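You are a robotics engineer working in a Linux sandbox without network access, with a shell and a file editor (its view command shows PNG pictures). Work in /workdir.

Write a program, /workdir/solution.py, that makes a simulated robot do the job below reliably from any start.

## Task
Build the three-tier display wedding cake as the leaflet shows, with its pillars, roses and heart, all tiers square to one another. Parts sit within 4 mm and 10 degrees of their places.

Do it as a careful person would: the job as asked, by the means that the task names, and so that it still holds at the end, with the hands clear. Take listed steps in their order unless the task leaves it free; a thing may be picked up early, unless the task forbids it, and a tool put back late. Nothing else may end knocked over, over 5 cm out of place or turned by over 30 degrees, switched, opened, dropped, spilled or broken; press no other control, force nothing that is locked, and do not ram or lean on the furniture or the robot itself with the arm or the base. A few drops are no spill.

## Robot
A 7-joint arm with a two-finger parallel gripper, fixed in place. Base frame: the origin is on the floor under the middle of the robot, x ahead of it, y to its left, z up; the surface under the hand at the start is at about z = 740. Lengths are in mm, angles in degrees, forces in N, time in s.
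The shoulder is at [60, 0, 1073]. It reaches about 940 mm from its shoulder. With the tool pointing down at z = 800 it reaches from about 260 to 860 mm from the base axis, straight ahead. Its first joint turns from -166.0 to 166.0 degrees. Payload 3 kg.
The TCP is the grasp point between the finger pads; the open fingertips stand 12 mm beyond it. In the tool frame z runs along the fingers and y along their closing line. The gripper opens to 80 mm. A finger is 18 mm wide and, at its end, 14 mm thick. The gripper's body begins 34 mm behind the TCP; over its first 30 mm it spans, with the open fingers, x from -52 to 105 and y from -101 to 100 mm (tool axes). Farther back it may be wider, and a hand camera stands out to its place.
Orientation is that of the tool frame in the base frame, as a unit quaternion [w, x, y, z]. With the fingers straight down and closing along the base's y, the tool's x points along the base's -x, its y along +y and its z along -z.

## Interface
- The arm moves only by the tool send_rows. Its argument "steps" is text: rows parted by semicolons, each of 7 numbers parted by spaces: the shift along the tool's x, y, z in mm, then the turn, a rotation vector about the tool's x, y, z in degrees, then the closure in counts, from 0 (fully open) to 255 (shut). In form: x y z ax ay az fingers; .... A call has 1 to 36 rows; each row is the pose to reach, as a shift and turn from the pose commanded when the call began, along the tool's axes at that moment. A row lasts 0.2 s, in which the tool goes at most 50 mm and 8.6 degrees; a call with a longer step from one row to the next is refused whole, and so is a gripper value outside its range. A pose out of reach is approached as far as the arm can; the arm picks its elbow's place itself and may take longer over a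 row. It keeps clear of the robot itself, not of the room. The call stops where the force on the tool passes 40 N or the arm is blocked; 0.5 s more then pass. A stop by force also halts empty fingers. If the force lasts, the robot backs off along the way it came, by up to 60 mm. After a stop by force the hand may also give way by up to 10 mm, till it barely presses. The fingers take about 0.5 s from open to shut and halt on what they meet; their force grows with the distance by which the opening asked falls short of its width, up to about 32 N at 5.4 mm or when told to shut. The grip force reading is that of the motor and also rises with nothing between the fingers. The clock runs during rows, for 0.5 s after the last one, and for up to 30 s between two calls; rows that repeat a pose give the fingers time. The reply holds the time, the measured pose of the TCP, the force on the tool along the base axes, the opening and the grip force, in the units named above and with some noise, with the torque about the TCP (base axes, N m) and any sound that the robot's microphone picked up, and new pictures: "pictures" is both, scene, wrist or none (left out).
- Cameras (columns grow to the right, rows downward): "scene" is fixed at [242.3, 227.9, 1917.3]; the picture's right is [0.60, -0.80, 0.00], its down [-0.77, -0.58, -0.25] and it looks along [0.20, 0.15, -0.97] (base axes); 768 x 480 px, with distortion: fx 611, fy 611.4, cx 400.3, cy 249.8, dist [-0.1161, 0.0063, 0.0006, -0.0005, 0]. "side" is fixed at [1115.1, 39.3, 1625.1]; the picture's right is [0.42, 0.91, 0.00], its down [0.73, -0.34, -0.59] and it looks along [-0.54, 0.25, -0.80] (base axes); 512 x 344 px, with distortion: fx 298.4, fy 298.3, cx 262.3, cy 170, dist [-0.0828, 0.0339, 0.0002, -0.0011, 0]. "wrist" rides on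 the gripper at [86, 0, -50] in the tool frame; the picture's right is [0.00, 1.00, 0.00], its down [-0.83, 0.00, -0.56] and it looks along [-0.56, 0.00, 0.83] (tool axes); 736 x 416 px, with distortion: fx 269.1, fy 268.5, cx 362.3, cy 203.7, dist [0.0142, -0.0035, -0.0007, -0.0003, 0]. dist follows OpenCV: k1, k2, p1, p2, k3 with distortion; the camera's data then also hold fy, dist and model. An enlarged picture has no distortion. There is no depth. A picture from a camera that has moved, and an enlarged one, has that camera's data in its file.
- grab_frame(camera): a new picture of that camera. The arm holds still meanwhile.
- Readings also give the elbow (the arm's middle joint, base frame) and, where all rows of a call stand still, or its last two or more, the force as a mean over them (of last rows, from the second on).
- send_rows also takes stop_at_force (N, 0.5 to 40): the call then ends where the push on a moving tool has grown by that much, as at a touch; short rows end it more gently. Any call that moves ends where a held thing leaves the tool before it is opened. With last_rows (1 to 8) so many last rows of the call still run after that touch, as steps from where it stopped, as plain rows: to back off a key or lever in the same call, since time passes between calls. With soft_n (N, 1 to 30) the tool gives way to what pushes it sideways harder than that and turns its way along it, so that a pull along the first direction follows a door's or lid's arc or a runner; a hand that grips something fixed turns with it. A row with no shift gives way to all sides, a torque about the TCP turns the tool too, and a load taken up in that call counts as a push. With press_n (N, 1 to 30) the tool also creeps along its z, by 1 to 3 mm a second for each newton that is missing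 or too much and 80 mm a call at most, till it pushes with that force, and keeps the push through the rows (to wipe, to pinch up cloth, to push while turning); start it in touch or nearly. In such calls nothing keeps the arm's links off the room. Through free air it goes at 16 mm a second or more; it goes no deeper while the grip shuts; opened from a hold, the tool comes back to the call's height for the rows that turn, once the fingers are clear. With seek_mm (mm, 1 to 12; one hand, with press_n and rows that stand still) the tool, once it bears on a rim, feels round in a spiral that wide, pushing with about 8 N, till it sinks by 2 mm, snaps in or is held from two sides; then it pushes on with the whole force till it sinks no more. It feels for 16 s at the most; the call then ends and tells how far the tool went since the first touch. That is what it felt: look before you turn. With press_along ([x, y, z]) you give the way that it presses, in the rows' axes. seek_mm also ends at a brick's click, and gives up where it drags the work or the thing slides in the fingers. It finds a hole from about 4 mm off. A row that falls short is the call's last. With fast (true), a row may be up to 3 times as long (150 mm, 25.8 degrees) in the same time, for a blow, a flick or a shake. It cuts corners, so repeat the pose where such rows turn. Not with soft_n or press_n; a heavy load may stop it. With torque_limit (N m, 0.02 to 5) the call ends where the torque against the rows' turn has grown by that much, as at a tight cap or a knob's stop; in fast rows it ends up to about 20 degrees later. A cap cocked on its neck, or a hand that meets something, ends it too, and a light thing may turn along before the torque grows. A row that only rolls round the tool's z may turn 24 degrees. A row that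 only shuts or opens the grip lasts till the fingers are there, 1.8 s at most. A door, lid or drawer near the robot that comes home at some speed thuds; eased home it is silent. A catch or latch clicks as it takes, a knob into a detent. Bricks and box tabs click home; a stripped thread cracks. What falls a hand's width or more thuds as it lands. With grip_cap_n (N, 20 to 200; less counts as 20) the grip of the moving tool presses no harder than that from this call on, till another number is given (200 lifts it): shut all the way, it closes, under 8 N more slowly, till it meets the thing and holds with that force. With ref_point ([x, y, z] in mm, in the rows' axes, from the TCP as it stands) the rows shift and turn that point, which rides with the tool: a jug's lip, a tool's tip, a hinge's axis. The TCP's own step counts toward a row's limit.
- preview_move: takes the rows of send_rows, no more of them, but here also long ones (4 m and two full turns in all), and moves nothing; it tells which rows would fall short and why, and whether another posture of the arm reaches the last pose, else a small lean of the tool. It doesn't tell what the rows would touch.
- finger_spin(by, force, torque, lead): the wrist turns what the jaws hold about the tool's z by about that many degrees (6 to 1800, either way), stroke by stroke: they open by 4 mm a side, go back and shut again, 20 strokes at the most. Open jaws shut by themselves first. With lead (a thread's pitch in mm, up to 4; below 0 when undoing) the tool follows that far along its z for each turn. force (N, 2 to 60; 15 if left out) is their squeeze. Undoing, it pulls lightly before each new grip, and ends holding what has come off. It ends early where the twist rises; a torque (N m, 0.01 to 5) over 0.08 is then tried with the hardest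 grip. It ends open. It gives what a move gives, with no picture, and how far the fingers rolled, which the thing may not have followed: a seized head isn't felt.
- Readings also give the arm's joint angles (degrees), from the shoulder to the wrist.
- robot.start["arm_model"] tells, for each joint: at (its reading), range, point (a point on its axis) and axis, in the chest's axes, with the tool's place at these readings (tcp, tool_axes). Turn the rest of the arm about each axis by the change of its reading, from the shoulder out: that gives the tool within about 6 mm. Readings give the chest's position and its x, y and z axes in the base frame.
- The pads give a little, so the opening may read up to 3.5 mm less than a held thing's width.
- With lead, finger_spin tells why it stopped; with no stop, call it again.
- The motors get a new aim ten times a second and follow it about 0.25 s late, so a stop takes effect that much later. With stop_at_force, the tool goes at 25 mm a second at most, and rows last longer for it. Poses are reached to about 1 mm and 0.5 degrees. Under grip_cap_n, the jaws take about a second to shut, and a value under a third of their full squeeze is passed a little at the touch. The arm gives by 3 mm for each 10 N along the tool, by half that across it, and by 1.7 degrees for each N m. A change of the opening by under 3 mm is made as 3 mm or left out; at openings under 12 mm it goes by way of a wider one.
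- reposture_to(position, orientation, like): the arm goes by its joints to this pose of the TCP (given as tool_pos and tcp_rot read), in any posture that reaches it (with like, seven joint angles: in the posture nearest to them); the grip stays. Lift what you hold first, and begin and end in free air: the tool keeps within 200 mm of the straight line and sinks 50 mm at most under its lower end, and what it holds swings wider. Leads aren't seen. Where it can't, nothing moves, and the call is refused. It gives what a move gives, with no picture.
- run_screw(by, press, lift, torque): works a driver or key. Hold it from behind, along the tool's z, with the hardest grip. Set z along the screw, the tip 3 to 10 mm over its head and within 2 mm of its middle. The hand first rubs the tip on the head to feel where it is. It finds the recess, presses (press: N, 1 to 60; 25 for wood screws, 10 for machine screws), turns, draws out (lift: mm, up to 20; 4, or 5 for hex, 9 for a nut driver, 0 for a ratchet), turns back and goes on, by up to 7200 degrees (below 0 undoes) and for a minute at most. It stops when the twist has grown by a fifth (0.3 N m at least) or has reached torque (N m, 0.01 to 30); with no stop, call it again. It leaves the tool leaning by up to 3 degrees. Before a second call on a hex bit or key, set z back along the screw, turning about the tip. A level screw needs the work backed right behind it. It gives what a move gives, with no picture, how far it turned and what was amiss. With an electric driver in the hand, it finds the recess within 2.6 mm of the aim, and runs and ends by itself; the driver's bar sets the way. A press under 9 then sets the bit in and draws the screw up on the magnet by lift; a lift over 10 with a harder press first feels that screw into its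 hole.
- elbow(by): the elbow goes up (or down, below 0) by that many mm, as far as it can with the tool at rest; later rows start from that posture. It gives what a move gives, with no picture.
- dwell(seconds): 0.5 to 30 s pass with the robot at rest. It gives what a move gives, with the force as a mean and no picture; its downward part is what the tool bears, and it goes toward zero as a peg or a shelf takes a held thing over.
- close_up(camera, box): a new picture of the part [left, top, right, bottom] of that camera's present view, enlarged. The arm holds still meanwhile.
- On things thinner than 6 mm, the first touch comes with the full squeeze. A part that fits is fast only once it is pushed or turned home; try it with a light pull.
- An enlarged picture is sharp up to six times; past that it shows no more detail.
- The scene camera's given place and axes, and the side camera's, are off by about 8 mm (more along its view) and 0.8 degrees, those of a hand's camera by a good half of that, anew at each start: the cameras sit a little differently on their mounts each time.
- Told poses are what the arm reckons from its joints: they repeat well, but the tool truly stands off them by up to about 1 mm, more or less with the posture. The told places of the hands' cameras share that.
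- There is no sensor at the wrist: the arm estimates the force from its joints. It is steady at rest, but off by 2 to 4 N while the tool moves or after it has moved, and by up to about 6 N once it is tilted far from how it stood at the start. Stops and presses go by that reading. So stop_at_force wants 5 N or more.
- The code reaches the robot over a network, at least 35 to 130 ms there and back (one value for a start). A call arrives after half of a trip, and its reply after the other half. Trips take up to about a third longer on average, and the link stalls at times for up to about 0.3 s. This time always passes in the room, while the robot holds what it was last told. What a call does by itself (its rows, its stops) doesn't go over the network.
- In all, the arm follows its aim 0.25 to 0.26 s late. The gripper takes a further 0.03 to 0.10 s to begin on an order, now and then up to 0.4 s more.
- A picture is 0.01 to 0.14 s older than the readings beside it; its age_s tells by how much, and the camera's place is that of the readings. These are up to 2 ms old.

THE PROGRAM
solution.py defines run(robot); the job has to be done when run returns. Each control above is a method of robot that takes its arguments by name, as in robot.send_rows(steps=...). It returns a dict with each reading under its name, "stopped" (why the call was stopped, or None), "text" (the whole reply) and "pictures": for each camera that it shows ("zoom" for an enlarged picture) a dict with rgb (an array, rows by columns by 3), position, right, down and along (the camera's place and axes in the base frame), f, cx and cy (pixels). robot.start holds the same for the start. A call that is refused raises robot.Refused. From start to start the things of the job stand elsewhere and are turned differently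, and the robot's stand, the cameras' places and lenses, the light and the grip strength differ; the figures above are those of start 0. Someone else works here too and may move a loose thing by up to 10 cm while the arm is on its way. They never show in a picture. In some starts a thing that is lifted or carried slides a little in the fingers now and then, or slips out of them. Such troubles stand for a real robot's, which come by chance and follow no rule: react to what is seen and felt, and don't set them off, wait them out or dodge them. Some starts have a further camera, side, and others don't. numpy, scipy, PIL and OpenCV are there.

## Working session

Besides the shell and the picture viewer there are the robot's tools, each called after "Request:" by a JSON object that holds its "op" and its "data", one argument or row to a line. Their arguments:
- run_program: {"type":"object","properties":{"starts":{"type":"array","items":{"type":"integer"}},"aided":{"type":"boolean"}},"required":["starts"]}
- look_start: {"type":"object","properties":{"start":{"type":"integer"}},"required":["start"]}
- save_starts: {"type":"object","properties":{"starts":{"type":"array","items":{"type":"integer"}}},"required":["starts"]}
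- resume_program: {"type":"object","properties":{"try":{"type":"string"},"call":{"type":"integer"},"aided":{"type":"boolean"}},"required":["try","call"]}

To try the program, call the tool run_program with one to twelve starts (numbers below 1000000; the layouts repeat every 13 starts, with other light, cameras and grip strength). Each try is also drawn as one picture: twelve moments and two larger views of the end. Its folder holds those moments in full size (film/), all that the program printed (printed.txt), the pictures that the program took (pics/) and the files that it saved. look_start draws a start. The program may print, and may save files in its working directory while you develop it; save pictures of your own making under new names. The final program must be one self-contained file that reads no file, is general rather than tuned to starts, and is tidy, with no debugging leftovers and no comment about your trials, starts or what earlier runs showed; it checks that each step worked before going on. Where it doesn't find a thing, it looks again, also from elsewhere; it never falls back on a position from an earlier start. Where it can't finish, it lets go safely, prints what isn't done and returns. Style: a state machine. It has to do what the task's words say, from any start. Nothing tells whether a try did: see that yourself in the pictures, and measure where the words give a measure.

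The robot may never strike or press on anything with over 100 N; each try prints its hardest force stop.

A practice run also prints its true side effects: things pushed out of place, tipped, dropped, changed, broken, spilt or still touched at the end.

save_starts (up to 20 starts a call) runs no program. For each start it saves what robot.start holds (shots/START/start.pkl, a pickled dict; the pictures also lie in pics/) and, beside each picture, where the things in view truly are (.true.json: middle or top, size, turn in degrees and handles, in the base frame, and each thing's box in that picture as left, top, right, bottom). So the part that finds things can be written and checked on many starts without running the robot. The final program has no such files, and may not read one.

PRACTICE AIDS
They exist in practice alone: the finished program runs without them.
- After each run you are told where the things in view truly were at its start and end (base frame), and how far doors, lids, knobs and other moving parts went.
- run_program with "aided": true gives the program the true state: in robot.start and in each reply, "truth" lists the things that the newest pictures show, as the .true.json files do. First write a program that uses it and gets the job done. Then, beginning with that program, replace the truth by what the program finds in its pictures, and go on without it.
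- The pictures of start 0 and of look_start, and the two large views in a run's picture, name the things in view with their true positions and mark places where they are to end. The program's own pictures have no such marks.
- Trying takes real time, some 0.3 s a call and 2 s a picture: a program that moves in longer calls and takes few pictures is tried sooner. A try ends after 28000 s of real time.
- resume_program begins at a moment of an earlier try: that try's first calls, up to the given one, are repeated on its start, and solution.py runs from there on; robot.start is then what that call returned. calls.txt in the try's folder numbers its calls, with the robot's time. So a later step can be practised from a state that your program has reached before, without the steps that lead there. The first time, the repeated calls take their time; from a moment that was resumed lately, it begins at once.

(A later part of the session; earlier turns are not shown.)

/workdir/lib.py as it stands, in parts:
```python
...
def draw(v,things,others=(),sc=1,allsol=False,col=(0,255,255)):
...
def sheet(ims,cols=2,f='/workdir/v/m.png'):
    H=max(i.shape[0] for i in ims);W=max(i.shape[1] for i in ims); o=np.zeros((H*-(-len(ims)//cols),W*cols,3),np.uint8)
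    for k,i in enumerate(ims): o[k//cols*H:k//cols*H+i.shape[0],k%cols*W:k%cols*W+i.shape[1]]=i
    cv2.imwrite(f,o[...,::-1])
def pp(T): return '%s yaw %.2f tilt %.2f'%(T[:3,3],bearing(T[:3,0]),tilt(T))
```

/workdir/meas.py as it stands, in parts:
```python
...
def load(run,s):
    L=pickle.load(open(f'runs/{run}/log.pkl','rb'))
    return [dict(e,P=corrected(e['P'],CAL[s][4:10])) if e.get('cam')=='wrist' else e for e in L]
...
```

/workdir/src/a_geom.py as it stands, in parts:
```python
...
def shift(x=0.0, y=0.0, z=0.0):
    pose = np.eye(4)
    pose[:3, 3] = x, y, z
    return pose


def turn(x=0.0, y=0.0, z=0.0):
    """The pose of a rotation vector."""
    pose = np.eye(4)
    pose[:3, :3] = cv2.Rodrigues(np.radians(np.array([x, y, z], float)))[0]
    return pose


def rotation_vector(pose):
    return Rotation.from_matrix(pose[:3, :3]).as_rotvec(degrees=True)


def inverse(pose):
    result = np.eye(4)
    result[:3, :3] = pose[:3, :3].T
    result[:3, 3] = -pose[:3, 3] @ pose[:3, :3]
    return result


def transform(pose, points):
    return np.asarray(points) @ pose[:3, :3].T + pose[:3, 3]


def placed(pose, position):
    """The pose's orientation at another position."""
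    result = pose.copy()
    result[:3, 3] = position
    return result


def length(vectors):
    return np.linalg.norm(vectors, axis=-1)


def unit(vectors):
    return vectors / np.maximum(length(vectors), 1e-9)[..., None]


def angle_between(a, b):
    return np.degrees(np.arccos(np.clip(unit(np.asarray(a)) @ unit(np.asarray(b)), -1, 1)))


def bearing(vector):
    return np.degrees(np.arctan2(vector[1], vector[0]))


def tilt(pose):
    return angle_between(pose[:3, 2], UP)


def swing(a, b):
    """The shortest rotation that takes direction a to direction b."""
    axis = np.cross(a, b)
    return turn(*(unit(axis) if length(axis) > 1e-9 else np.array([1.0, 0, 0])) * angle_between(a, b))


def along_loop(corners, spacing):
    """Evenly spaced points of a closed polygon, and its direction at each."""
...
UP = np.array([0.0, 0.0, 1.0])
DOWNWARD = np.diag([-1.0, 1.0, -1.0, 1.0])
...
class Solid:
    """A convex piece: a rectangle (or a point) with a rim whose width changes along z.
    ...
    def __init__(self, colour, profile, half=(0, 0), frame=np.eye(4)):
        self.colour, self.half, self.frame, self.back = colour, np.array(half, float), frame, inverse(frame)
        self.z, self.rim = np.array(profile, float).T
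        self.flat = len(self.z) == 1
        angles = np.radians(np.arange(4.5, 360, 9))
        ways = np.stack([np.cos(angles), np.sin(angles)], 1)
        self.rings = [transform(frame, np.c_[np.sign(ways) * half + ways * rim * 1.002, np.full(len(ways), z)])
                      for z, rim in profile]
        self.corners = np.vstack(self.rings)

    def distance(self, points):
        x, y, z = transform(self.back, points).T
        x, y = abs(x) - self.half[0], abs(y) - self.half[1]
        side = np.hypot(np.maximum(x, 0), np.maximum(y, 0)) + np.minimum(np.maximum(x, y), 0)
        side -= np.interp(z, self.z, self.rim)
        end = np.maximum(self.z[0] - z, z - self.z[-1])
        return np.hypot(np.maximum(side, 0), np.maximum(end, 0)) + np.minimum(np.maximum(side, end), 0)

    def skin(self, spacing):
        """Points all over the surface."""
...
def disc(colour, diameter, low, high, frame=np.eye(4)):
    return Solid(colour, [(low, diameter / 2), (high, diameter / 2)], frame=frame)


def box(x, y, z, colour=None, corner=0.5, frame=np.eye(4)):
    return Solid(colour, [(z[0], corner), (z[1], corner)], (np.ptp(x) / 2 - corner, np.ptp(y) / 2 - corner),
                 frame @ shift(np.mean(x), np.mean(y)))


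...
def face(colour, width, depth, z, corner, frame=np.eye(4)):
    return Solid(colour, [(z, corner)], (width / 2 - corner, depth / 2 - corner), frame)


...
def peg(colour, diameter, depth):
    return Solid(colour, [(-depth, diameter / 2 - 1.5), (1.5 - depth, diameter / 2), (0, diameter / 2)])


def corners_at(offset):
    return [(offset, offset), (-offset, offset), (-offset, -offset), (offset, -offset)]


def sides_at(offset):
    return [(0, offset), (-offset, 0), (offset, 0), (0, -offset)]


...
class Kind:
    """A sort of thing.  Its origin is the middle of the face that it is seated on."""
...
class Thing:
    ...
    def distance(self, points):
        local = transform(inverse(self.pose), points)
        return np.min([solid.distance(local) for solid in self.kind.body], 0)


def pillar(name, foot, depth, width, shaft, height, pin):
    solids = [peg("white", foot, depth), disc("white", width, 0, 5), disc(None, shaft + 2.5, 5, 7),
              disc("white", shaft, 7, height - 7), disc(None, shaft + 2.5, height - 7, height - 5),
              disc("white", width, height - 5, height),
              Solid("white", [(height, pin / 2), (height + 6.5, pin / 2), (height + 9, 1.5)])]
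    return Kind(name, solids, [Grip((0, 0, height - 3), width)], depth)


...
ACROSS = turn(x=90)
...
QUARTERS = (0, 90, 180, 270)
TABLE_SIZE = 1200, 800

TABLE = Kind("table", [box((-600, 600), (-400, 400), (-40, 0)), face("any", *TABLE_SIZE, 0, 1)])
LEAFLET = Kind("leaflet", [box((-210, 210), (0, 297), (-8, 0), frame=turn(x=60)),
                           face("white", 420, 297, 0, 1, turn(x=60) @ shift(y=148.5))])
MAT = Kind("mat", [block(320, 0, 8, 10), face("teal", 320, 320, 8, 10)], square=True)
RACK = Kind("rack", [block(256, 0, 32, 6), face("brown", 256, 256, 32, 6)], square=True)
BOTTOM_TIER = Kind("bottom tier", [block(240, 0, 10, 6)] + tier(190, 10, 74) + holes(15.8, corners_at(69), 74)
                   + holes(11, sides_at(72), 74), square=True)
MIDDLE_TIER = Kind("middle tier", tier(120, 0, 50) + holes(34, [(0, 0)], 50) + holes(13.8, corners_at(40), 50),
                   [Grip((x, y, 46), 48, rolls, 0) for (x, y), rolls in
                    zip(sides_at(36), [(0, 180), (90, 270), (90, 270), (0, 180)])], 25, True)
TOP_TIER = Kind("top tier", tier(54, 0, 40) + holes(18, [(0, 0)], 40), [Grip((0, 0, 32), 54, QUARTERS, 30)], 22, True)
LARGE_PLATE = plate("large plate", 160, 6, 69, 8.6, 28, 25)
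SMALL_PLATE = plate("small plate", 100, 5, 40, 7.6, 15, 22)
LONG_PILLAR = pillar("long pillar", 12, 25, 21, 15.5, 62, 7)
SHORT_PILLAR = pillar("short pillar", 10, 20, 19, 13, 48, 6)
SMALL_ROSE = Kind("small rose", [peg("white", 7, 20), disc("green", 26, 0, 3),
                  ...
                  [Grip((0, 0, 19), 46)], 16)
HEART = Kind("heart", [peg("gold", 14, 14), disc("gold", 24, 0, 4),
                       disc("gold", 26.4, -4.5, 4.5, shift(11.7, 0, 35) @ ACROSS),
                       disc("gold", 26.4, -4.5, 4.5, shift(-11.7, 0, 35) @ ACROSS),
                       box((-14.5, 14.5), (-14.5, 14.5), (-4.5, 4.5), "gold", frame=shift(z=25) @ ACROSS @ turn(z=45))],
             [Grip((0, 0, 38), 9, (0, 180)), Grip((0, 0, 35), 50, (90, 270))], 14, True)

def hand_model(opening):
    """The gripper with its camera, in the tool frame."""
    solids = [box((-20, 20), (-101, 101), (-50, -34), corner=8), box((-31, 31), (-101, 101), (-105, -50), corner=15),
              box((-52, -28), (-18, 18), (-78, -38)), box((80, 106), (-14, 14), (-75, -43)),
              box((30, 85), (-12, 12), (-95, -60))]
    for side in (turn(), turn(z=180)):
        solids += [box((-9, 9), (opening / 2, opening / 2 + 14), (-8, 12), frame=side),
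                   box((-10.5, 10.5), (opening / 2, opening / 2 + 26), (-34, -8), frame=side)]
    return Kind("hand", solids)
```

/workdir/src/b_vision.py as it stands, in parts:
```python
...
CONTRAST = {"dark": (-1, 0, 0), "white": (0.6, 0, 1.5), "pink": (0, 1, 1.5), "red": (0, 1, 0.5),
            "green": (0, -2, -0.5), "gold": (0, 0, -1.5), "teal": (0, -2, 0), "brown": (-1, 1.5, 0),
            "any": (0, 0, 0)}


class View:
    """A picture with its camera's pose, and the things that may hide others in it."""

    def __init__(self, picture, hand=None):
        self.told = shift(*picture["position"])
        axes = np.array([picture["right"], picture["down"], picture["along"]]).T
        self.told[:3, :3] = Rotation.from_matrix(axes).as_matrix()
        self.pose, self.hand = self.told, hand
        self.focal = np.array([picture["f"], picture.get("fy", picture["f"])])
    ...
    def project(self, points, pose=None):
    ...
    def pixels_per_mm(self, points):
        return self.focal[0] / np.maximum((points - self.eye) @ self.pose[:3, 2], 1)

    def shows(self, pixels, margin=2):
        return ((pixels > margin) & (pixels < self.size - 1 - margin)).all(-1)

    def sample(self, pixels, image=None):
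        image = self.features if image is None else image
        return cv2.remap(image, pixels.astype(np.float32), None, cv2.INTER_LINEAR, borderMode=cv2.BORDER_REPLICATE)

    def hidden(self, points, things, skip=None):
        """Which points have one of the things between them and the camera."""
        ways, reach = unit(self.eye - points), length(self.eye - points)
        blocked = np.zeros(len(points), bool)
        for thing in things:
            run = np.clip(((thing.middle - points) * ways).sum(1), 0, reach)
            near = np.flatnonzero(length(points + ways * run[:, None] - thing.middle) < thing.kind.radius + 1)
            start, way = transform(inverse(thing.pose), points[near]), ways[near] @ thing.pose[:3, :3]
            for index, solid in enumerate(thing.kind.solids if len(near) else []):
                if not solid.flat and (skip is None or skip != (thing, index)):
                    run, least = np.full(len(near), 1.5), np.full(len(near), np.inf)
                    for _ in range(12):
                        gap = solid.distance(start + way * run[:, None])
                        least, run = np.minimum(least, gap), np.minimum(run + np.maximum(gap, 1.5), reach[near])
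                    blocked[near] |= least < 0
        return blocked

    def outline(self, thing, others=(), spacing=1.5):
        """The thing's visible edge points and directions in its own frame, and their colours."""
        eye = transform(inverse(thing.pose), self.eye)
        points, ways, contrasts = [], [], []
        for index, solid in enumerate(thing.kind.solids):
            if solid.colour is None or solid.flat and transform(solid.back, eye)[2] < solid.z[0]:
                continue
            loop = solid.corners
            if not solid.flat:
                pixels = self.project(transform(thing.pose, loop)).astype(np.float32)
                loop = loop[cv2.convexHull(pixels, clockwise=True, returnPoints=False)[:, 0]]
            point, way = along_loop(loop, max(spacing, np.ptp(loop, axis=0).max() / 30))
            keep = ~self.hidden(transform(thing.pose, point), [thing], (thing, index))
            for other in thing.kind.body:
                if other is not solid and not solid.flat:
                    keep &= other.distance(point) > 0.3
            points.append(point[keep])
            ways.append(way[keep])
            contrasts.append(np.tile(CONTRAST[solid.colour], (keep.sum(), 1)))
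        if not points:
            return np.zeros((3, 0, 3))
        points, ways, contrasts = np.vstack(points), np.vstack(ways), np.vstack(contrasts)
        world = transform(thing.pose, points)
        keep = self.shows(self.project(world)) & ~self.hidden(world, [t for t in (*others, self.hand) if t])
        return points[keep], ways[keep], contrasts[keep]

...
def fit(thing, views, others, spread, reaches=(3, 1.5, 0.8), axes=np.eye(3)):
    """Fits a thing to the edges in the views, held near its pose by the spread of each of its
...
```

View /workdir/v/m.png

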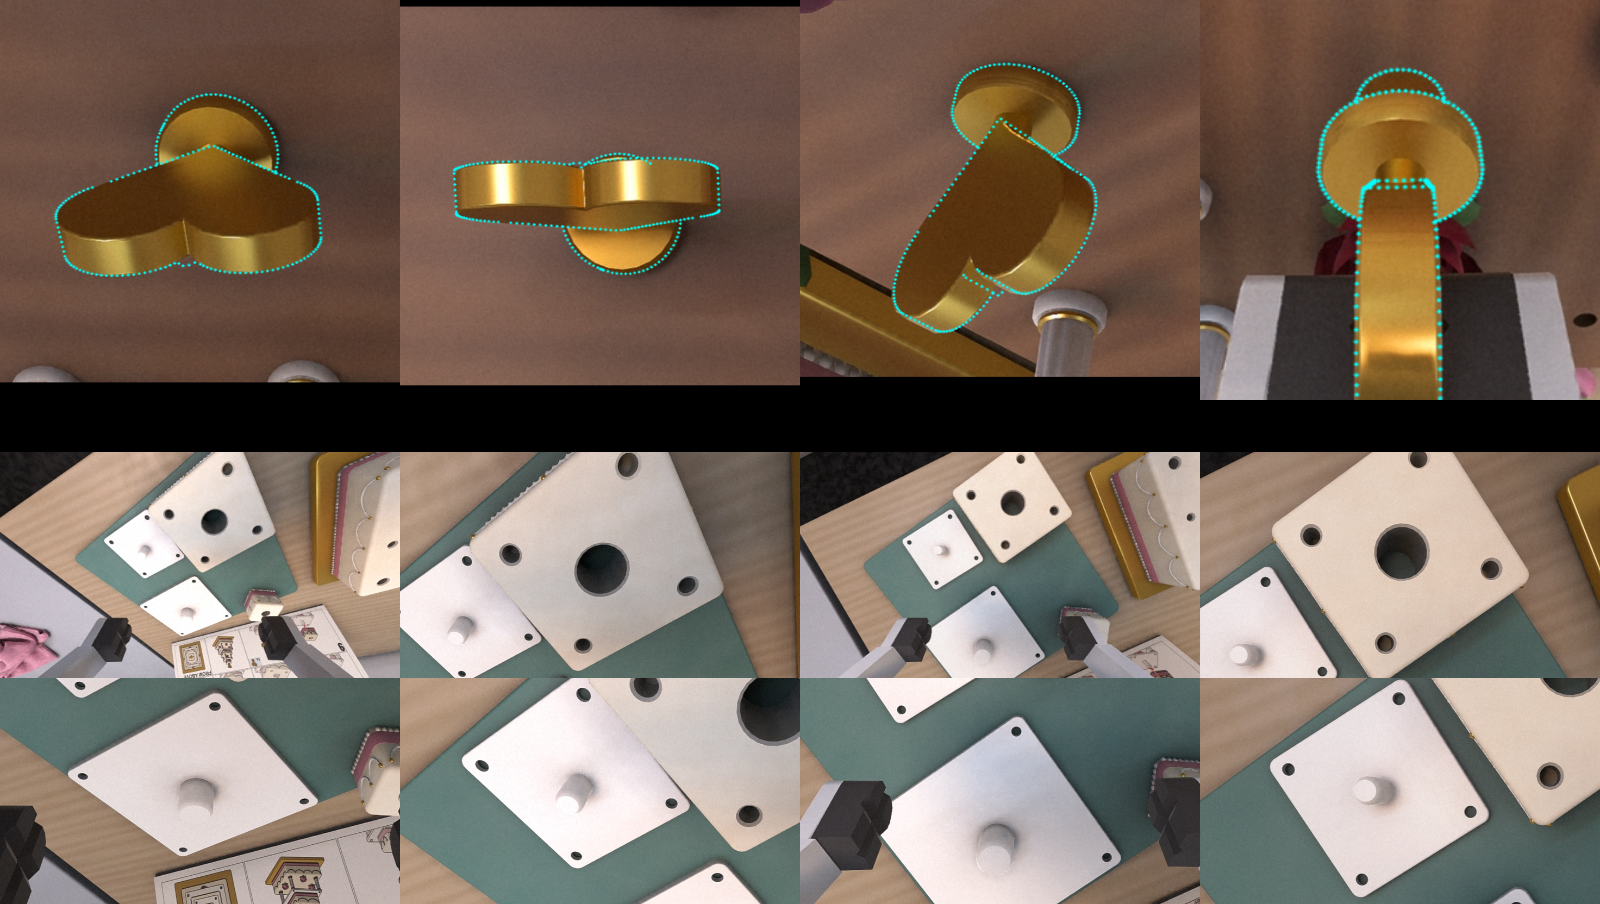

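```bash
cd /workdir; python3 - <<'E'
s=open('src/a_geom.py').read()
i=s.index('def hand_model')
s=s[:i]+'''def fingers(opening):
    """The two fingers, in the tool frame."""
    near = opening / 2
    return Kind("fingers", [box((-width, width), (near, near + thickness), z, frame=side)
                            for side in (turn(), turn(z=180))
                            for width, thickness, z in ((9, 14, (0, 12)), (10, 20, (-14, 0)), (10.5, 28, (-34, -14)))])


PALM = Kind("palm", [box((-20, 20), (-101, 101), (-50, -34), corner=8), disc(None, 160, -150, -115),
                     box((-31, 31), (-101, 101), (-110, -50), corner=15), box((-52, -28), (-18, 18), (-78, -38)),
                     box((80, 106), (-14, 14), (-75, -43)), box((30, 85), (-12, 12), (-95, -60))])
PALM_SKIN = np.vstack([solid.skin(9) for solid in PALM.solids])


def hand_skin(opening):
    return np.vstack([PALM_SKIN] + [solid.skin(5) for solid in fingers(opening).solids])


def clearances(poses, points, things, most):
    """For each pose, how far the points (given in its frame) stay from the things, up to most."""
    poses = np.asarray(poses)
    cloud = (points @ poses[:, :3, :3].transpose(0, 2, 1) + poses[:, None, :3, 3]).astype(np.float32)
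    low, high = cloud.min(1), cloud.max(1)
    result = np.full(len(poses), float(most))
    for thing in things:
        for solid in thing.kind.body:
            corners = transform(thing.pose, solid.corners)
            start, end = corners.min(0) - most, corners.max(0) + most
            close = np.flatnonzero(((high > start) & (low < end)).all(1))
            pose, point = np.nonzero(((cloud[close] > start) & (cloud[close] < end)).all(2))
            if len(pose):
                local = transform(inverse(thing.pose), cloud[close[pose], point])
                np.minimum.at(result, close[pose], solid.distance(local))
    return result
'''
s=s.replace('''TABLE = Kind("table", [box((-600, 600), (-400, 400), (-40, 0)), face("any", *TABLE_SIZE, 0, 1)])''',
'''TABLE = Kind("table", [box((-600, 600), (-400, 400), (-40, 0)), face("wood", *TABLE_SIZE, 0, 1)])
WALLS = Kind("walls", [box((-700, -600), (-1200, 500), (-100, 1000)), box((-700, 1200), (400, 500), (-100, 1000)),
                       box((-700, 1200), (150, 400), (350, 1000))])''')
s=s.replace('''def pillar(name, foot, depth, width, shaft, height, pin):
    solids = [peg("white", foot, depth), disc("white", width, 0, 5), disc(None, shaft + 2.5, 5, 7),
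              disc("white", shaft, 7, height - 7), disc(None, shaft + 2.5, height - 7, height - 5),
''','''def pillar(name, foot, depth, width, shaft, height, pin):
    solids = [peg("white", foot, depth), disc("white", width, 0, 5), disc(None, shaft + 2, 5, 7),
              Solid("white", [(7, shaft / 2), (height - 7, shaft / 2 - 0.5)]),
              disc(None, shaft + 1, height - 7, height - 5),
''').replace('21, 15.5, 62','21, 16, 62').replace('19, 13, 48','19, 14, 48')
s=s.replace('''peg("gold", 14, 14), disc("gold", 24, 0, 4),
                       disc("gold", 26.4, -4.5, 4.5, shift(11.7, 0, 35) @ ACROSS),
                       disc("gold", 26.4, -4.5, 4.5, shift(-11.7, 0, 35) @ ACROSS),
                       box((-14.5, 14.5), (-14.5, 14.5), (-4.5, 4.5), "gold", frame=shift(z=25) @ ACROSS @ turn(z=45))]''',
'''peg("gold", 15, 14), disc("gold", 25.6, 0, 4.5),
                       disc("gold", 25.6, -4, 4, shift(11.8, 0, 35.4) @ ACROSS),
                       disc("gold", 25.6, -4, 4, shift(-11.8, 0, 35.4) @ ACROSS),
                       box((-14, 14), (-14, 14), (-4, 4), "gold", frame=shift(z=25.4) @ ACROSS @ turn(z=45))]''')
open('src/a_geom.py','w').write(s)
s=open('src/b_vision.py').read()
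s=s.replace('''"any": (0, 0, 0)}''','''"wood": (0, 0.5, -1.5)}''')
s=s.replace('''    def hidden(self''','''    def cover(self, things, margin=0):
        """A mask of the pixels that the things take up."""
        mask = np.zeros(self.rgb.shape[:2], np.uint8)
        for thing in filter(None, things):
            for solid in thing.kind.body:
                corners = transform(thing.pose, solid.corners)
                hull = cv2.convexHull(np.int32(np.round(self.project(corners))))
                cv2.fillConvexPoly(mask, hull, 1)
                cv2.polylines(mask, [hull], True, 1, 1 + int(2 * min(margin * self.pixels_per_mm(corners).mean(), 20)))
        return mask

    def flatten(self, image, grid, covering=()):
        """The image at the points of a grid, and where on the grid it counts."""
        pixels = self.project(grid)
        free = self.sample(pixels, self.cover([self.hand, *covering], 2)) == 0
        return self.sample(pixels, image), free & self.shows(pixels)

    def hidden(self''')
s+='''

def level_grid(area, size, cell):
    """Points that cover a level rectangle about the pose area."""
    x, y = np.meshgrid(*(np.arange(-side / 2, side / 2, cell) for side in size))
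    return transform(area, np.stack([x, y, np.zeros_like(x)], -1)).astype(np.float32)


def find_level(kind, views, area, size, cell, turns):
    """Matches a kind's flat marks all over a rectangle of its support: the best pose and its score."""
    marks = [solid for solid in kind.solids if solid.flat]
    height = marks[0].corners[:, 2].min()
    grid = level_grid(area @ shift(z=height), size, cell)
    slopes, count = np.zeros((2, *grid.shape[:2]), np.float32), np.zeros(grid.shape[:2], np.float32)
    for view in views:
        image, counts = view.flatten(view.features, grid)
        image[..., 0] = np.log(image[..., 0])
        image = cv2.GaussianBlur(image @ np.float32(CONTRAST[marks[0].colour]), (0, 0), 1.2)
        slope = np.array(np.gradient(image)[::-1])
        slopes += counts * slope / (np.hypot(*slope) + 0.02)
        count += counts
    slopes /= count + 0.5
    points, normals = [], []
    for mark in marks:
        point, way = along_loop(mark.corners, cell)
        level = point[:, 2] < height + 2
        points.append(point[level])
        normals.append(np.cross(UP, way[level]) * (-1 if mark.colour == "dark" else 1))
    points, normals = np.vstack(points), np.vstack(normals)
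    reach = int(length(points[:, :2]).max() / cell) + 1
    best = -np.inf, None
    for yaw in turns:
        columns, rows = np.round(transform(turn(z=yaw), points)[:, :2] / cell).astype(int).T + reach
        score = 0
        for slope, part in zip(slopes, transform(turn(z=yaw), normals).T):
            kernel = np.zeros((2 * reach + 1,) * 2, np.float32)
            np.add.at(kernel, (rows, columns), part / len(points))
            score = score + cv2.filter2D(slope, -1, kernel, borderType=cv2.BORDER_CONSTANT)
        if score.max() > best[0]:
            place = grid[np.unravel_index(score.argmax(), score.shape)]
            best = float(score.max()), placed(area @ turn(z=yaw), place - height * UP)
    return best[::-1]
'''
open('src/b_vision.py','w').write(s)
s=open('lib.py').read().replace("hand_model(","fingers(")
open('lib.py','w').write(s)
E
cat > t.py <<'E'
from lib import *
ims=[]
for s in range(13):
    st=pickle.load(open(f'shots/{s}/start.pkl','rb')); v=View(st['pictures']['scene'])
    t=time.time()
    T,q=find_level(TABLE,[v],shift(*st['tool_pos'][:2],740),(2400,2400),8,np.arange(0,180,1.5))
    T2,q2=fit(Thing(TABLE,T),[v],[],[20,20,10,.5,.5,2],(25,15,8))
    print(s,pp(T),round(q,2),pp(T2),round(q2,2),round(time.time()-t,1))
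    ims.append(cv2.resize(draw(v,[Thing(TABLE,T2)],allsol=True),(384,240),interpolation=cv2.INTER_AREA))
sheet(ims[:12],4)
E
python3 t.py
```

```text
0 [601.7 526.8 740. ] yaw 133.50 tilt 0.00 0.4 [600.78 522.64 749.52] yaw 134.38 tilt 1.48 0.88 1.3
1 [636.6 442.  740. ] yaw 135.00 tilt 0.00 0.36 [631.79 435.41 753.19] yaw 134.59 tilt 0.83 0.91 1.3
2 [671.4 507.3 740. ] yaw 133.50 tilt 0.00 0.37 [671.09 510.59 762.08] yaw 134.96 tilt 1.04 0.92 1.3
3 [466.4 565.2 740. ] yaw 136.50 tilt 0.00 0.44 [458.44 563.08 753.54] yaw 135.61 tilt 0.35 0.83 1.3
4 [662.2 561.  740. ] yaw 135.00 tilt 0.00 0.43 [663.45 561.25 750.92] yaw 135.32 tilt 0.05 0.91 1.4
5 [539.2 451.8 740. ] yaw 135.00 tilt 0.00 0.37 [529.94 441.76 757.17] yaw 135.58 tilt 1.07 0.87 1.3
6 [443.3 573.1 740. ] yaw 135.00 tilt 0.00 0.36 [442.15 575.69 739.61] yaw 135.60 tilt 0.57 0.86 1.2
7 [564.7 553.3 740. ] yaw 136.50 tilt 0.00 0.4 [553.08 551.66 751.85] yaw 135.83 tilt 0.84 0.9 1.2
8 [556.2 428.8 740. ] yaw 135.00 tilt 0.00 0.32 [554.13 431.15 738.  ] yaw 135.28 tilt 0.26 0.85 1.2
9 [457.3 476.7 740. ] yaw 135.00 tilt 0.00 0.48 [460.7  476.09 738.4 ] yaw 134.72 tilt 0.42 0.9 1.3
10 [614.1 540.9 740. ] yaw 135.00 tilt 0.00 0.41 [626.33 541.09 731.15] yaw 135.13 tilt 0.33 0.88 1.3
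11 [607.2 517.2 740. ] yaw 135.00 tilt 0.00 0.4 [602.42 514.62 742.67] yaw 135.58 tilt 0.92 0.89 1.2
12 [622.1 505.7 740. ] yaw 135.00 tilt 0.00 0.39 [627.88 503.45 733.81] yaw 135.10 tilt 0.49 0.95 1.3
```

View /workdir/v/m.png

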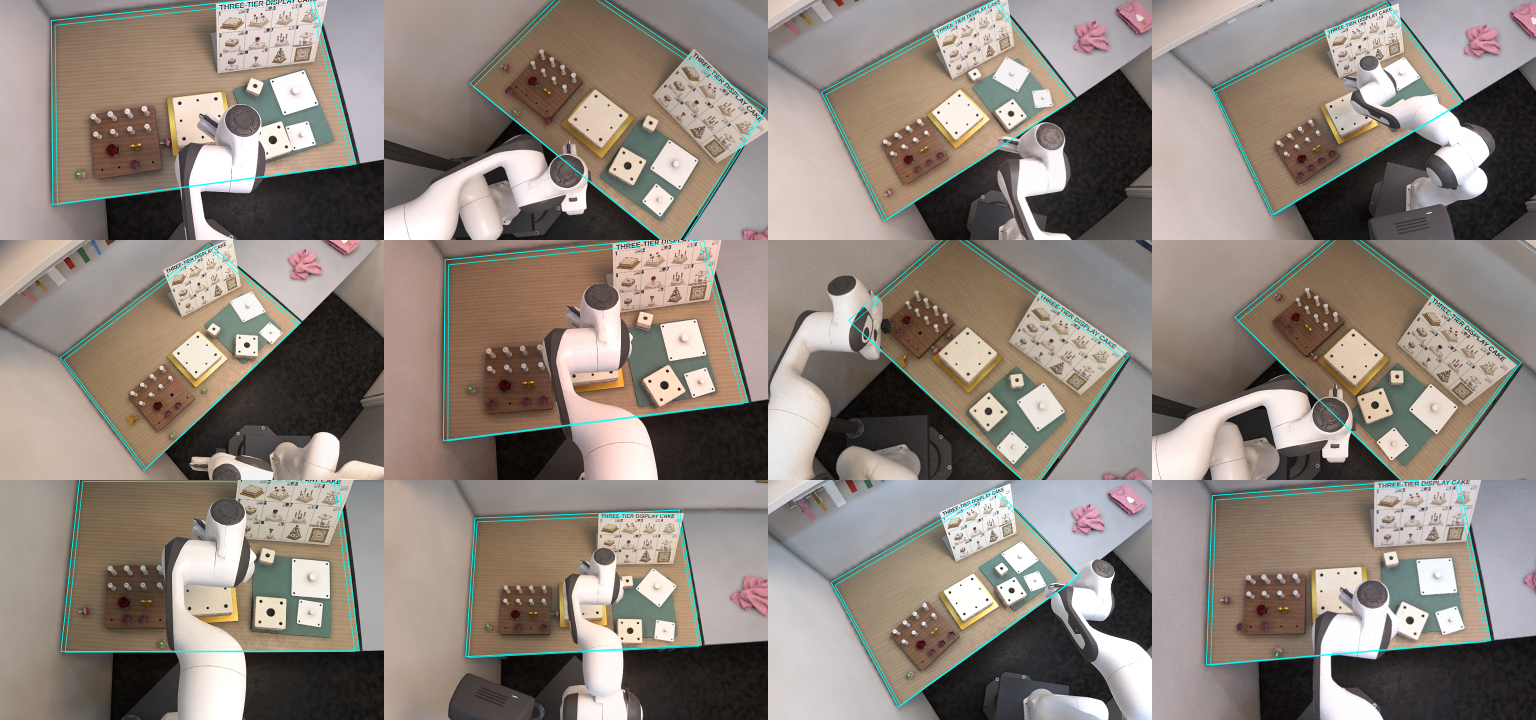

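```bash
cd /workdir; cat > src/c_arm.py <<'E'


# --------------------------------------------------------------------------------- arm

class Trouble(Exception):
    """A move or a check did not go as planned."""


def hand_pose(state):
    """The tool's pose from its position, its lean about the base's x and y, and its yaw."""
    return shift(*state[:3]) @ turn(*state[3:5]) @ turn(z=state[5]) @ DOWNWARD


def hand_state(pose):
    lean = swing(-UP, pose[:3, 2])
    return np.r_[pose[:3, 3], rotation_vector(lean)[:2], bearing((inverse(lean) @ pose @ DOWNWARD)[:3, 0])]


def lean_of(pose):
    return 180 - tilt(pose)


class Arm:
    """The robot's readings, kinematics and moves."""

    LINK_RADII = np.array([62, 58, 105, 95, 90, 95])

    def __init__(self, robot):
        self.robot, start = robot, robot.start
        model, chest = start["arm_model"], shift(*start["chest position"])
        chest[:3, :3] = np.array(start["chest axes"]).T
        self.zero, self.limits = np.array(model["at"]), np.array(model["range"])
        self.points, self.axes = transform(chest, model["point"]), unit(np.array(model["axis"]) @ chest[:3, :3].T)
        self.tool = shift(*model["tcp"])
        self.tool[:3, :3] = Rotation.from_matrix(np.array(model["tool_axes"]).T).as_matrix()
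        self.tool = chest @ self.tool
        self.closure = 0
        self.read(start)

    def read(self, reply):
        w, x, y, z = reply["tcp_rot"]
        self.pose = shift(*reply["tool_pos"])
        self.pose[:3, :3] = Rotation.from_quat([x, y, z, w]).as_matrix()
        self.joints, self.opening = np.array(reply["joint angles"]), reply["gripper_width"]
        self.force = np.array(reply["ft_force"])

    def frames(self, joints):
        """The tool's pose, and a point and the direction of each joint's axis."""
        pose, points, axes = np.eye(4), [], []
        for point, axis, angle in zip(self.points, self.axes, joints - self.zero):
            points.append(transform(pose, point))
            axes.append(pose[:3, :3] @ axis)
            step = turn(*axis * angle)
            step[:3, 3] = point - step[:3, :3] @ point
            pose = pose @ step
        return pose @ self.tool, np.array(points), np.array(axes)

    def solve(self, joints, goal, rounds, margin, raise_elbow=0.0):
        """The joints at the goal, reached by least motion; None if out of reach or near a limit."""
        for _ in range(rounds):
            pose, points, axes = self.frames(joints)
            error = np.r_[(goal - pose)[:3, 3] / 300, cv2.Rodrigues(goal[:3, :3] @ pose[:3, :3].T)[0][:, 0]]
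            if length(error) < 0.003:
                free = np.minimum(joints - self.limits[:, 0], self.limits[:, 1] - joints)
                return joints if free.min() > margin and joints[3] > 22 + margin else None
            slopes = np.vstack([np.cross(axes, pose[:3, 3] - points).T / 300, axes.T])
            undo = slopes.T @ np.linalg.inv(slopes @ slopes.T + 1e-4 * np.eye(6))
            wish = -raise_elbow * joints[2] * np.eye(7)[2]
            step = np.degrees(undo @ error) + wish - undo @ slopes @ wish
            joints = joints + step * min(1, 20 / abs(step).max())
        return None

    def posture(self, goal):
        """The joints at the goal with the elbow up, or None."""
        heading, (low, high) = bearing(goal[:3, 3]), self.limits[6]
        roll = (heading - hand_state(goal)[5] - (low + high) / 2 + 180) % 360 + (low + high) / 2 - 180
        return self.solve(np.array([heading, 10, 0, 115, 0, 55, roll]), goal, 20, 14, 1.0)

    def link_clearances(self, postures, things):
        """For each posture, how far the wrist, the forearm and the elbow stay from the things."""
        centres = []
        for joints in postures:
            pose, points, _ = self.frames(joints)
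            centres += [*transform(pose, [(0, 0, -200), (0, 0, -245)]), *np.linspace(points[5], points[3], 4)]
        gaps = np.min([thing.distance(np.array(centres)) for thing in things], 0)
        return (gaps.reshape(len(postures), -1) - self.LINK_RADII).min(1)

    def route(self, goal, things, skin):
        """Legs of closely spaced poses that lead to the goal, as low as they clear the things."""
        start, end = hand_state(self.pose), hand_state(goal)
        goal_joints = self.posture(goal)
        if goal_joints is None:
            return None
        rolled = (goal_joints - self.joints) @ [1, 0, 0, 0, 0, 0, -1]
        end[5] += 360 * round((start[5] + rolled - end[5]) / 360)
        ends = np.minimum(clearances([self.pose, goal], skin, things, 15), 15) - 1.5
        top = max(start[2], end[2])
        detours = [[]]
        for height in top + np.array([0, 35, 75, 130, 200]):
            first, last = np.r_[start[:2], height, start[3:]], np.r_[end[:2], height, end[3:]]
            middle = (first[:3] + last[:3]) / 2
            inner = np.r_[unit(unit(middle[:2]) + unit(things[0].middle[:2])) * 480, height]
            detours += [[first, *via, last] for via in (
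                [], [np.r_[middle, start[3:]]], [np.r_[middle, end[3:]]],
                [np.r_[inner, 0, 0, start[5]], np.r_[inner, 0, 0, end[5]]])]
        for detour in detours:
            corners = [start, *detour, end]
            legs = [np.linspace(a, b, 3 * int(np.ceil(max(length((b - a)[:3]) / 39, (length((b - a)[3:5])
                    + abs(b - a)[5]) / 7.8, 1e-3))) + 1)[1:] for a, b in zip(corners, corners[1:])
                    if abs(b - a).max() > 0 or not detour]
            states = np.vstack([start, *legs])
            run = np.cumsum(length(np.diff(states, axis=0) * [1, 1, 0, 2, 2, 2]))
            wanted = np.minimum(np.minimum(ends[0] + 0.1 * run, ends[1] + 0.1 * (run[-1] - run)), 14)
            poses = [hand_pose(state) for state in states[1:]]
            if (clearances(poses, skin, things, 15) >= wanted).all() and self.can_follow(poses[2::3], things):
                return [[hand_pose(state) for state in leg[2::3]] for leg in legs]
        return None

    def can_follow(self, poses, things):
        postures = [self.joints]
        for pose in poses:
            postures.append(self.solve(postures[-1], pose, 6, 3))
            if postures[-1] is None:
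                return False
        gaps = self.link_clearances(postures, things)
        return gaps.min() >= min(8, gaps[0] - 3)

    def follow(self, poses, **options):
        """Goes through the poses, a row each.  False if the robot stopped on the way."""
        for first in range(0, len(poses), 36):
            steps = [inverse(self.pose) @ pose for pose in poses[first:first + 36]]
            rows = [" ".join(f"{value:.2f}" for value in (*step[:3, 3], *rotation_vector(step))) + f" {self.closure}"
                    for step in steps]
            reply = self.robot.send_rows(steps=";".join(rows), **options)
            self.read(reply)
            if reply["stopped"]:
                return False
        return True

    def glide(self, goal, step=25.0, rest=1, **options):
        """Goes straight to the goal, in rows of that many mm."""
        way, spin = (goal - self.pose)[:3, 3], rotation_vector(goal @ inverse(self.pose))
        count = int(max(length(way) / step, length(spin) / min(step, 7))) + 1
        shares = np.minimum(np.arange(1, count + rest + 1) / count, 1)
        return self.follow([placed(turn(*spin * share) @ self.pose, self.pose[:3, 3] + way * share)
                            for share in shares], **options)

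    def rise(self, height, step=25.0, **options):
        return self.glide(shift(z=height) @ self.pose, step, **options)

    def settle(self, goal):
        """Corrects the pose till the tool stands at the goal."""
        for _ in range(4):
            miss = inverse(self.pose) @ goal
            if length(miss[:3, 3]) < 0.35 and length(rotation_vector(miss)) < 0.3:
                break
            if not self.glide(goal, 8):
                raise Trouble("the arm was stopped")

    def travel(self, goal, things, skin):
        """Goes to the goal round the things."""
        if abs(self.joints[2]) > 15:
            self.read(self.robot.elbow(by=200))
        legs = self.route(goal, things, skin)
        if legs is None:
            raise Trouble("no free way for the arm")
        if not self.follow([pose for leg in legs for pose in leg + leg[-1:]] + [goal]):
            raise Trouble("the arm was stopped on its way")

    def open_to(self, width):
        self.closure = int(np.clip(round(255 * (1 - width / 80)), 0, 255))
        self.follow([self.pose] * 4, grip_cap_n=GRIP_FORCE)


GRIP_FORCE = 20
E
cat > src/d_bench.py <<'E'


# ---------------------------------------------------------------------- the workbench

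TABLE_HEIGHT = 740
LEVEL = (4, 4, 4, 0.3, 0.3, 3)      # freedoms of a thing that stands level


def nearest_quarter(pose, reference):
    """Of the four poses that a square thing looks alike in, the one nearest to the reference."""
    return min((pose @ turn(z=yaw) for yaw in QUARTERS), key=lambda p: angle_between(p[:3, 0], reference[:3, 0]))


class Bench:
    """What is known of the table and the things on it, and the looking that keeps it true."""

    def __init__(self, robot, arm):
        self.robot, self.arm = robot, arm
        self.wide = View(robot.start["pictures"]["wrist"])
        self.mount = inverse(arm.pose) @ self.wide.told     # the camera in the tool frame
        self.mount_error, self.offset = np.eye(4), np.zeros(3)
        self.things, self.overviews = [], []

    def all(self, kind):
        return [thing for thing in self.things if thing.kind is kind]

    def one(self, kind):
        return self.all(kind)[0]

    def without(self, *things):
        return [thing for thing in self.things if thing not in things]

    # ---- taking pictures

    def corrected(self, view):
        view.pose = shift(*-self.offset) @ view.told @ self.mount_error
        return view

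    def picture(self, points=None):
        """A picture from the hand, enlarged on the points if any are given."""
        hand = Thing(fingers(self.arm.opening), self.arm.pose)
        if points is not None:
            pixels = self.wide.project(points, self.arm.pose @ self.mount @ self.mount_error)
            size = self.wide.size
            half = np.clip((np.ptp(pixels, axis=0) / size).max(), 1 / 6, 1) * size / 2
            middle = np.clip((pixels.min(0) + pixels.max(0)) / 2, half, size - half)
            if half[0] < 0.45 * size[0]:
                frame = [int(round(value)) for value in (*(middle - half), *(middle + half))]
                return self.corrected(View(self.robot.close_up(camera="wrist", box=frame)["pictures"]["zoom"], hand))
        return self.corrected(View(self.robot.grab_frame(camera="wrist")["pictures"]["wrist"], hand))

    def travel(self, goal, load=None):
        """Goes to the goal; load is the thing in the hand, with its pose in the tool frame."""
        skin = hand_skin(self.arm.opening)
        if load is not None:
            skin = np.vstack([skin] + [transform(load.pose, solid.skin(8)) for solid in load.kind.body])
        self.arm.travel(goal, self.things, skin)

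    def face(self, target, distance, yaw=0, slant=25, ignore=(), taken=()):
        """Points the camera at the target, as near to the yaw (from straight out) and the slant
        as reach, room and a clear sight allow, and from another side than the views taken."""
        options = []
        probes = target + np.vstack([np.eye(3), -np.eye(3)[:2]]) * 10
        for option_yaw in range(-90, 181, 30):
            for option_slant in (-15, 0, 15, 30):
                pose = turn(z=bearing(target) + option_yaw) @ DOWNWARD @ turn(y=option_slant)
                camera = pose @ self.mount
                for extra in (0, 70):
                    eye = target - camera[:3, 2] * (distance + extra)
                    alike = sum(angle_between(eye - target, view.eye - target) < 22 for view in taken)
                    options.append((abs(option_yaw - yaw) / 45 + abs(option_slant - slant) / 15 + extra / 50 + 4 * alike,
                                    placed(pose, eye - camera[:3, 3]), eye))
        gaps = clearances([option[1] for option in options], hand_skin(80), self.things, 30)
        options = sorted((option for option, gap in zip(options, gaps) if gap > 25), key=lambda option: option[0])
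        others, best = self.without(*ignore), (np.inf, None)
        for cost, pose, eye in options:
            if cost >= best[0]:
                break
            joints = self.arm.posture(pose)
            if joints is not None and self.arm.link_clearances([joints], self.things)[0] > 25:
                cost += 8 * hidden_from(eye, probes, others).mean()
                best = min(best, (cost, pose), key=lambda option: option[0])
        if best[1] is None:
            raise Trouble("no place to look from")
        self.travel(best[1])

    # ---- the first survey

    def find_table(self):
        for camera in ("scene", "side", "scene"):
            if camera in self.robot.start["pictures"]:
                view = View(self.robot.grab_frame(camera=camera)["pictures"][camera])
                area = shift(*self.arm.pose[:2, 3], TABLE_HEIGHT)
                pose, _ = find_level(TABLE, [view], area, (2400, 2400), 8, np.arange(0, 180, 1.5))
                pose, share = fit(Thing(TABLE, pose), [view], [], (20, 20, 1, 0.05, 0.05, 2), (25, 15, 8))
                if share > 0.5:
                    pose = pose if pose[:3, 1] @ pose[:3, 3] > 0 else pose @ turn(z=180)
                    self.things = [Thing(TABLE, pose), Thing(WALLS, pose)]
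                    return
        raise Trouble("the table was not found")

    def take_overviews(self, depth=-170, yaw=0):
        views = []
        spots = [transform(self.one(TABLE).pose, (x, depth, 0)) for x in (-340, 0, 340)]
        for spot in sorted(spots, key=lambda spot: length(spot - min(spots[::2], key=lambda end: length(
                end - self.arm.pose[:3, 3])))):
            self.face(spot, 430, yaw, 20, self.things)
            views.append(self.picture())
        return views

    def calibrate(self, cake):
        """Finds how the camera truly sits on the hand, from the bottom tier seen from many sides."""
        views, poses = [], []
        marks = np.array([(x, y, 74.0) for x, y in corners_at(69) + sides_at(72)])
        for yaw, slant, distance in ((0, 30, 230), (-75, 15, 230), (0, -15, 260), (75, 15, 210), (150, 0, 240)):
            self.face(transform(cake.pose, (0, 0, 74)), distance, yaw, slant, [cake])
            self.arm.follow([self.arm.pose] * 2)
            views.append(self.picture(transform(cake.pose, marks * (1.6, 1.6, 1))))
            poses.append(self.arm.pose)
        system = np.vstack([np.hstack([pose[:3, :3], np.eye(3)]) for pose in poses])
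        solution = np.linalg.lstsq(system, np.concatenate([view.told[:3, 3] - pose[:3, 3]
                                                           for view, pose in zip(views, poses)]), rcond=None)[0]
        self.mount, self.offset = placed(self.mount, solution[:3]), solution[3:]
        for rough in (True, False, False):
            seen = []
            for view in map(self.corrected, views):
                pose = find_level(cake.kind, [view], cake.pose, (300, 300), 1.5, np.arange(-6, 7, 1.5))[0] \
                    if rough else cake.pose
                pose, share = fit(Thing(cake.kind, pose), [view], [], (6, 6, 10, 2, 2, 2),
                                  (6, 4, 2, 1) if rough else (1.5, 0.8))
                if share > 0.4:
                    seen.append((view, view.project(transform(pose, marks))))
            if len(seen) < 3:
                raise Trouble("the bottom tier was not seen well enough")

            def unpack(values):
                return (shift(*values[:3]) @ turn(z=values[3]) @ placed(cake.pose, 0),
                        shift(*values[4:7]) @ turn(*values[7:]))

            def misses(values):
                pose, error = unpack(values)
                points = transform(pose, marks)
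                return np.concatenate([((view.project(points, shift(*-self.offset) @ view.told @ error) - pixels)
                                        / view.pixels_per_mm(points)[:, None]).ravel() for view, pixels in seen])

            result = least_squares(misses, np.r_[cake.pose[:3, 3], np.zeros(7)], loss="soft_l1", f_scale=0.3)
            cake.pose, self.mount_error = unpack(result.x)
        if np.median(abs(result.fun)) > 0.8:
            raise Trouble("the camera could not be calibrated")
        return views, result
E
python3 - <<'E'
s=open('/workdir/src/b_vision.py').read()
i=s.index('    def hidden(self'); j=s.index('    def outline(self')
s=s[:i]+s[j:]
s=s.replace('class View:','''def hidden_from(eye, points, things, skip=None):
    """Which points have one of the things between them and the eye."""
    ways, reach = unit(eye - points), length(eye - points)
    blocked = np.zeros(len(points), bool)
    for thing in filter(None, things):
        start, way = transform(inverse(thing.pose), points), ways @ thing.pose[:3, :3]
        for solid in thing.kind.body:
            run = np.clip(((solid.middle - start) * way).sum(1), 0, reach)
            near = np.flatnonzero(~blocked & (length(start + way * run[:, None] - solid.middle) < solid.radius))
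            if solid is not skip and len(near):
                run = np.maximum(run[near] - solid.radius, 1.5)
                for _ in range(12):
                    gap = solid.distance(start[near] + way[near] * run[:, None])
                    blocked[near] |= gap < 0
                    run = np.minimum(run + np.maximum(gap, 1.5), reach[near])
    return blocked


class View:''')
s=s.replace('for index, solid in enumerate(thing.kind.solids):\n            if solid.colour','for solid in thing.kind.solids:\n            if solid.colour')
s=s.replace('~self.hidden(transform(thing.pose, point), [thing], (thing, index))','~hidden_from(self.eye, transform(thing.pose, point), [thing], solid)')
s=s.replace('~self.hidden(world, [t for t in (*others, self.hand) if t])','~hidden_from(self.eye, world, [*others, self.hand])')
open('/workdir/src/b_vision.py','w').write(s)
s=open('/workdir/src/a_geom.py').read()
s=s.replace('''        self.corners = np.vstack(self.rings)
''','''        self.corners = np.vstack(self.rings)
        self.middle = self.corners.mean(0)
        self.radius = length(self.corners - self.middle).max()
''')
open('/workdir/src/a_geom.py','w').write(s)
E
cat > dev/log.py <<'E'


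import pickle as _pk, time as _tm
np.set_printoptions(precision=2,suppress=True,linewidth=200)
LOG=dict(views=[],events=[])
def pp(T): return '%s yaw %.1f tilt %.1f'%(T[:3,3],bearing(T[:3,0]),tilt(T))
_pic=Bench.picture
def _picture(self,points=None):
    v=_pic(self,points); v.index=len(LOG['views'])
    LOG['views'].append(dict(told=v.told,pose=v.pose,f=v.focal[0],tool=self.arm.pose,opening=self.arm.opening,tag=LOG.get('tag'),things=[(t.kind.name,t.pose.copy()) for t in self.things]))
    return v
Bench.picture=_picture
def _save(): _pk.dump(LOG,open('log.pkl','wb'))
E
cat > dev/s1.py <<'E'
def run(robot):
    try:
        arm=Arm(robot); b=Bench(robot,arm)
        b.find_table(); LOG['tag']='over'; print('table',pp(b.things[0].pose))
        V=b.take_overviews(); print(arm.joints)
        T,q=find_level(BOTTOM_TIER,V,b.things[0].pose,TABLE_SIZE,3,np.arange(-45,45,3)); print('cake',pp(T),q)
        cake=Thing(BOTTOM_TIER,T); b.things.append(cake)
        LOG['tag']='cal'; Z,res=b.calibrate(cake)
        print('cal',pp(cake.pose),res.x[4:],np.median(abs(res.fun)),len(res.fun),b.offset,b.mount[:3,3])
        LOG['cal']=(b.offset,b.mount,b.mount_error,cake.pose)
        LOG['tag']='over2'; V2=b.take_overviews(-100,60)
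        V=[b.corrected(v) for v in V]+V2
        area=placed(b.things[0].pose,np.r_[b.things[0].pose[:2,3],cake.pose[2,3]])
        for k in (RACK,MAT,LARGE_PLATE,SMALL_PLATE,MIDDLE_TIER,TOP_TIER):
            T,q=find_level(k,V,area@shift(z=0 if k in (RACK,MAT) else 8),TABLE_SIZE,2.5,np.arange(-45,45,3)); print(k.name,pp(T),round(q,2))
            t=Thing(k,T); b.things.append(t)
        T,q=find_level(LEAFLET,V,area,TABLE_SIZE,4,np.arange(-45,45,2)); print('leaflet',pp(T),q); b.things.append(Thing(LEAFLET,T))
        for k in (LARGE_PLATE,SMALL_PLATE,MIDDLE_TIER,TOP_TIER):
            t=b.one(k); LOG['tag']=k.name; Z=[]
            for yaw,sl in ((0,15),(-60,-15),(60,-15)):
                b.face(t.middle,170+k.radius*.5,yaw,sl,[t],Z); Z.append(b.picture(t.middle+(transform(t.pose,k.corners)-t.middle)*1.3))
        print(robot.dwell(seconds=.5)['time'],_tm.process_time())
    finally: _save()
E
cat > mk.sh <<'E'
#!/bin/sh
cd /workdir; cat src/*.py > solution.py; for f in "$@"; do cat dev/$f.py >> solution.py; done; python3 -c "import solution"
E
chmod +x mk.sh; ./mk.sh log s1; python3 - <<'E'
import sys; sys.path.insert(0,'/workdir')
from lib import *
class R:
    start=pickle.load(open('shots/0/start.pkl','rb'))
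    def grab_frame(s,camera): return s.start
a=Arm(R()); b=Bench(R(),a); b.find_table()
def tr(goal,things,skin):
    t=time.time(); L=a.route(goal,things,skin); print(hand_state(goal),[len(l) for l in L],a.posture(goal),time.time()-t); a.pose=goal; a.joints=a.posture(goal)
a.travel=tr; b.picture=lambda *a:None
t=time.time(); b.take_overviews(); print(time.time()-t,len(PALM_SKIN),len(hand_skin(30)))
E
```

```text
[ 643.8   146.82 1077.25   -3.36   14.62   12.94] [7] [13.88 18.86  0.15 89.92  0.23 86.22  1.04] 0.03903675079345703
[ 421.84  359.48 1077.24   -9.75   11.4    40.55] [8] [ 43.35   2.18   1.12 112.5    0.96  80.31   3.55] 0.03739619255065918
[ 214.18  582.2  1077.24  -14.09    5.15   69.9 ] [8] [74.21 18.86  0.65 89.93  1.06 86.16  4.73] 0.03945589065551758
0.48931360244750977 2403 3239
```

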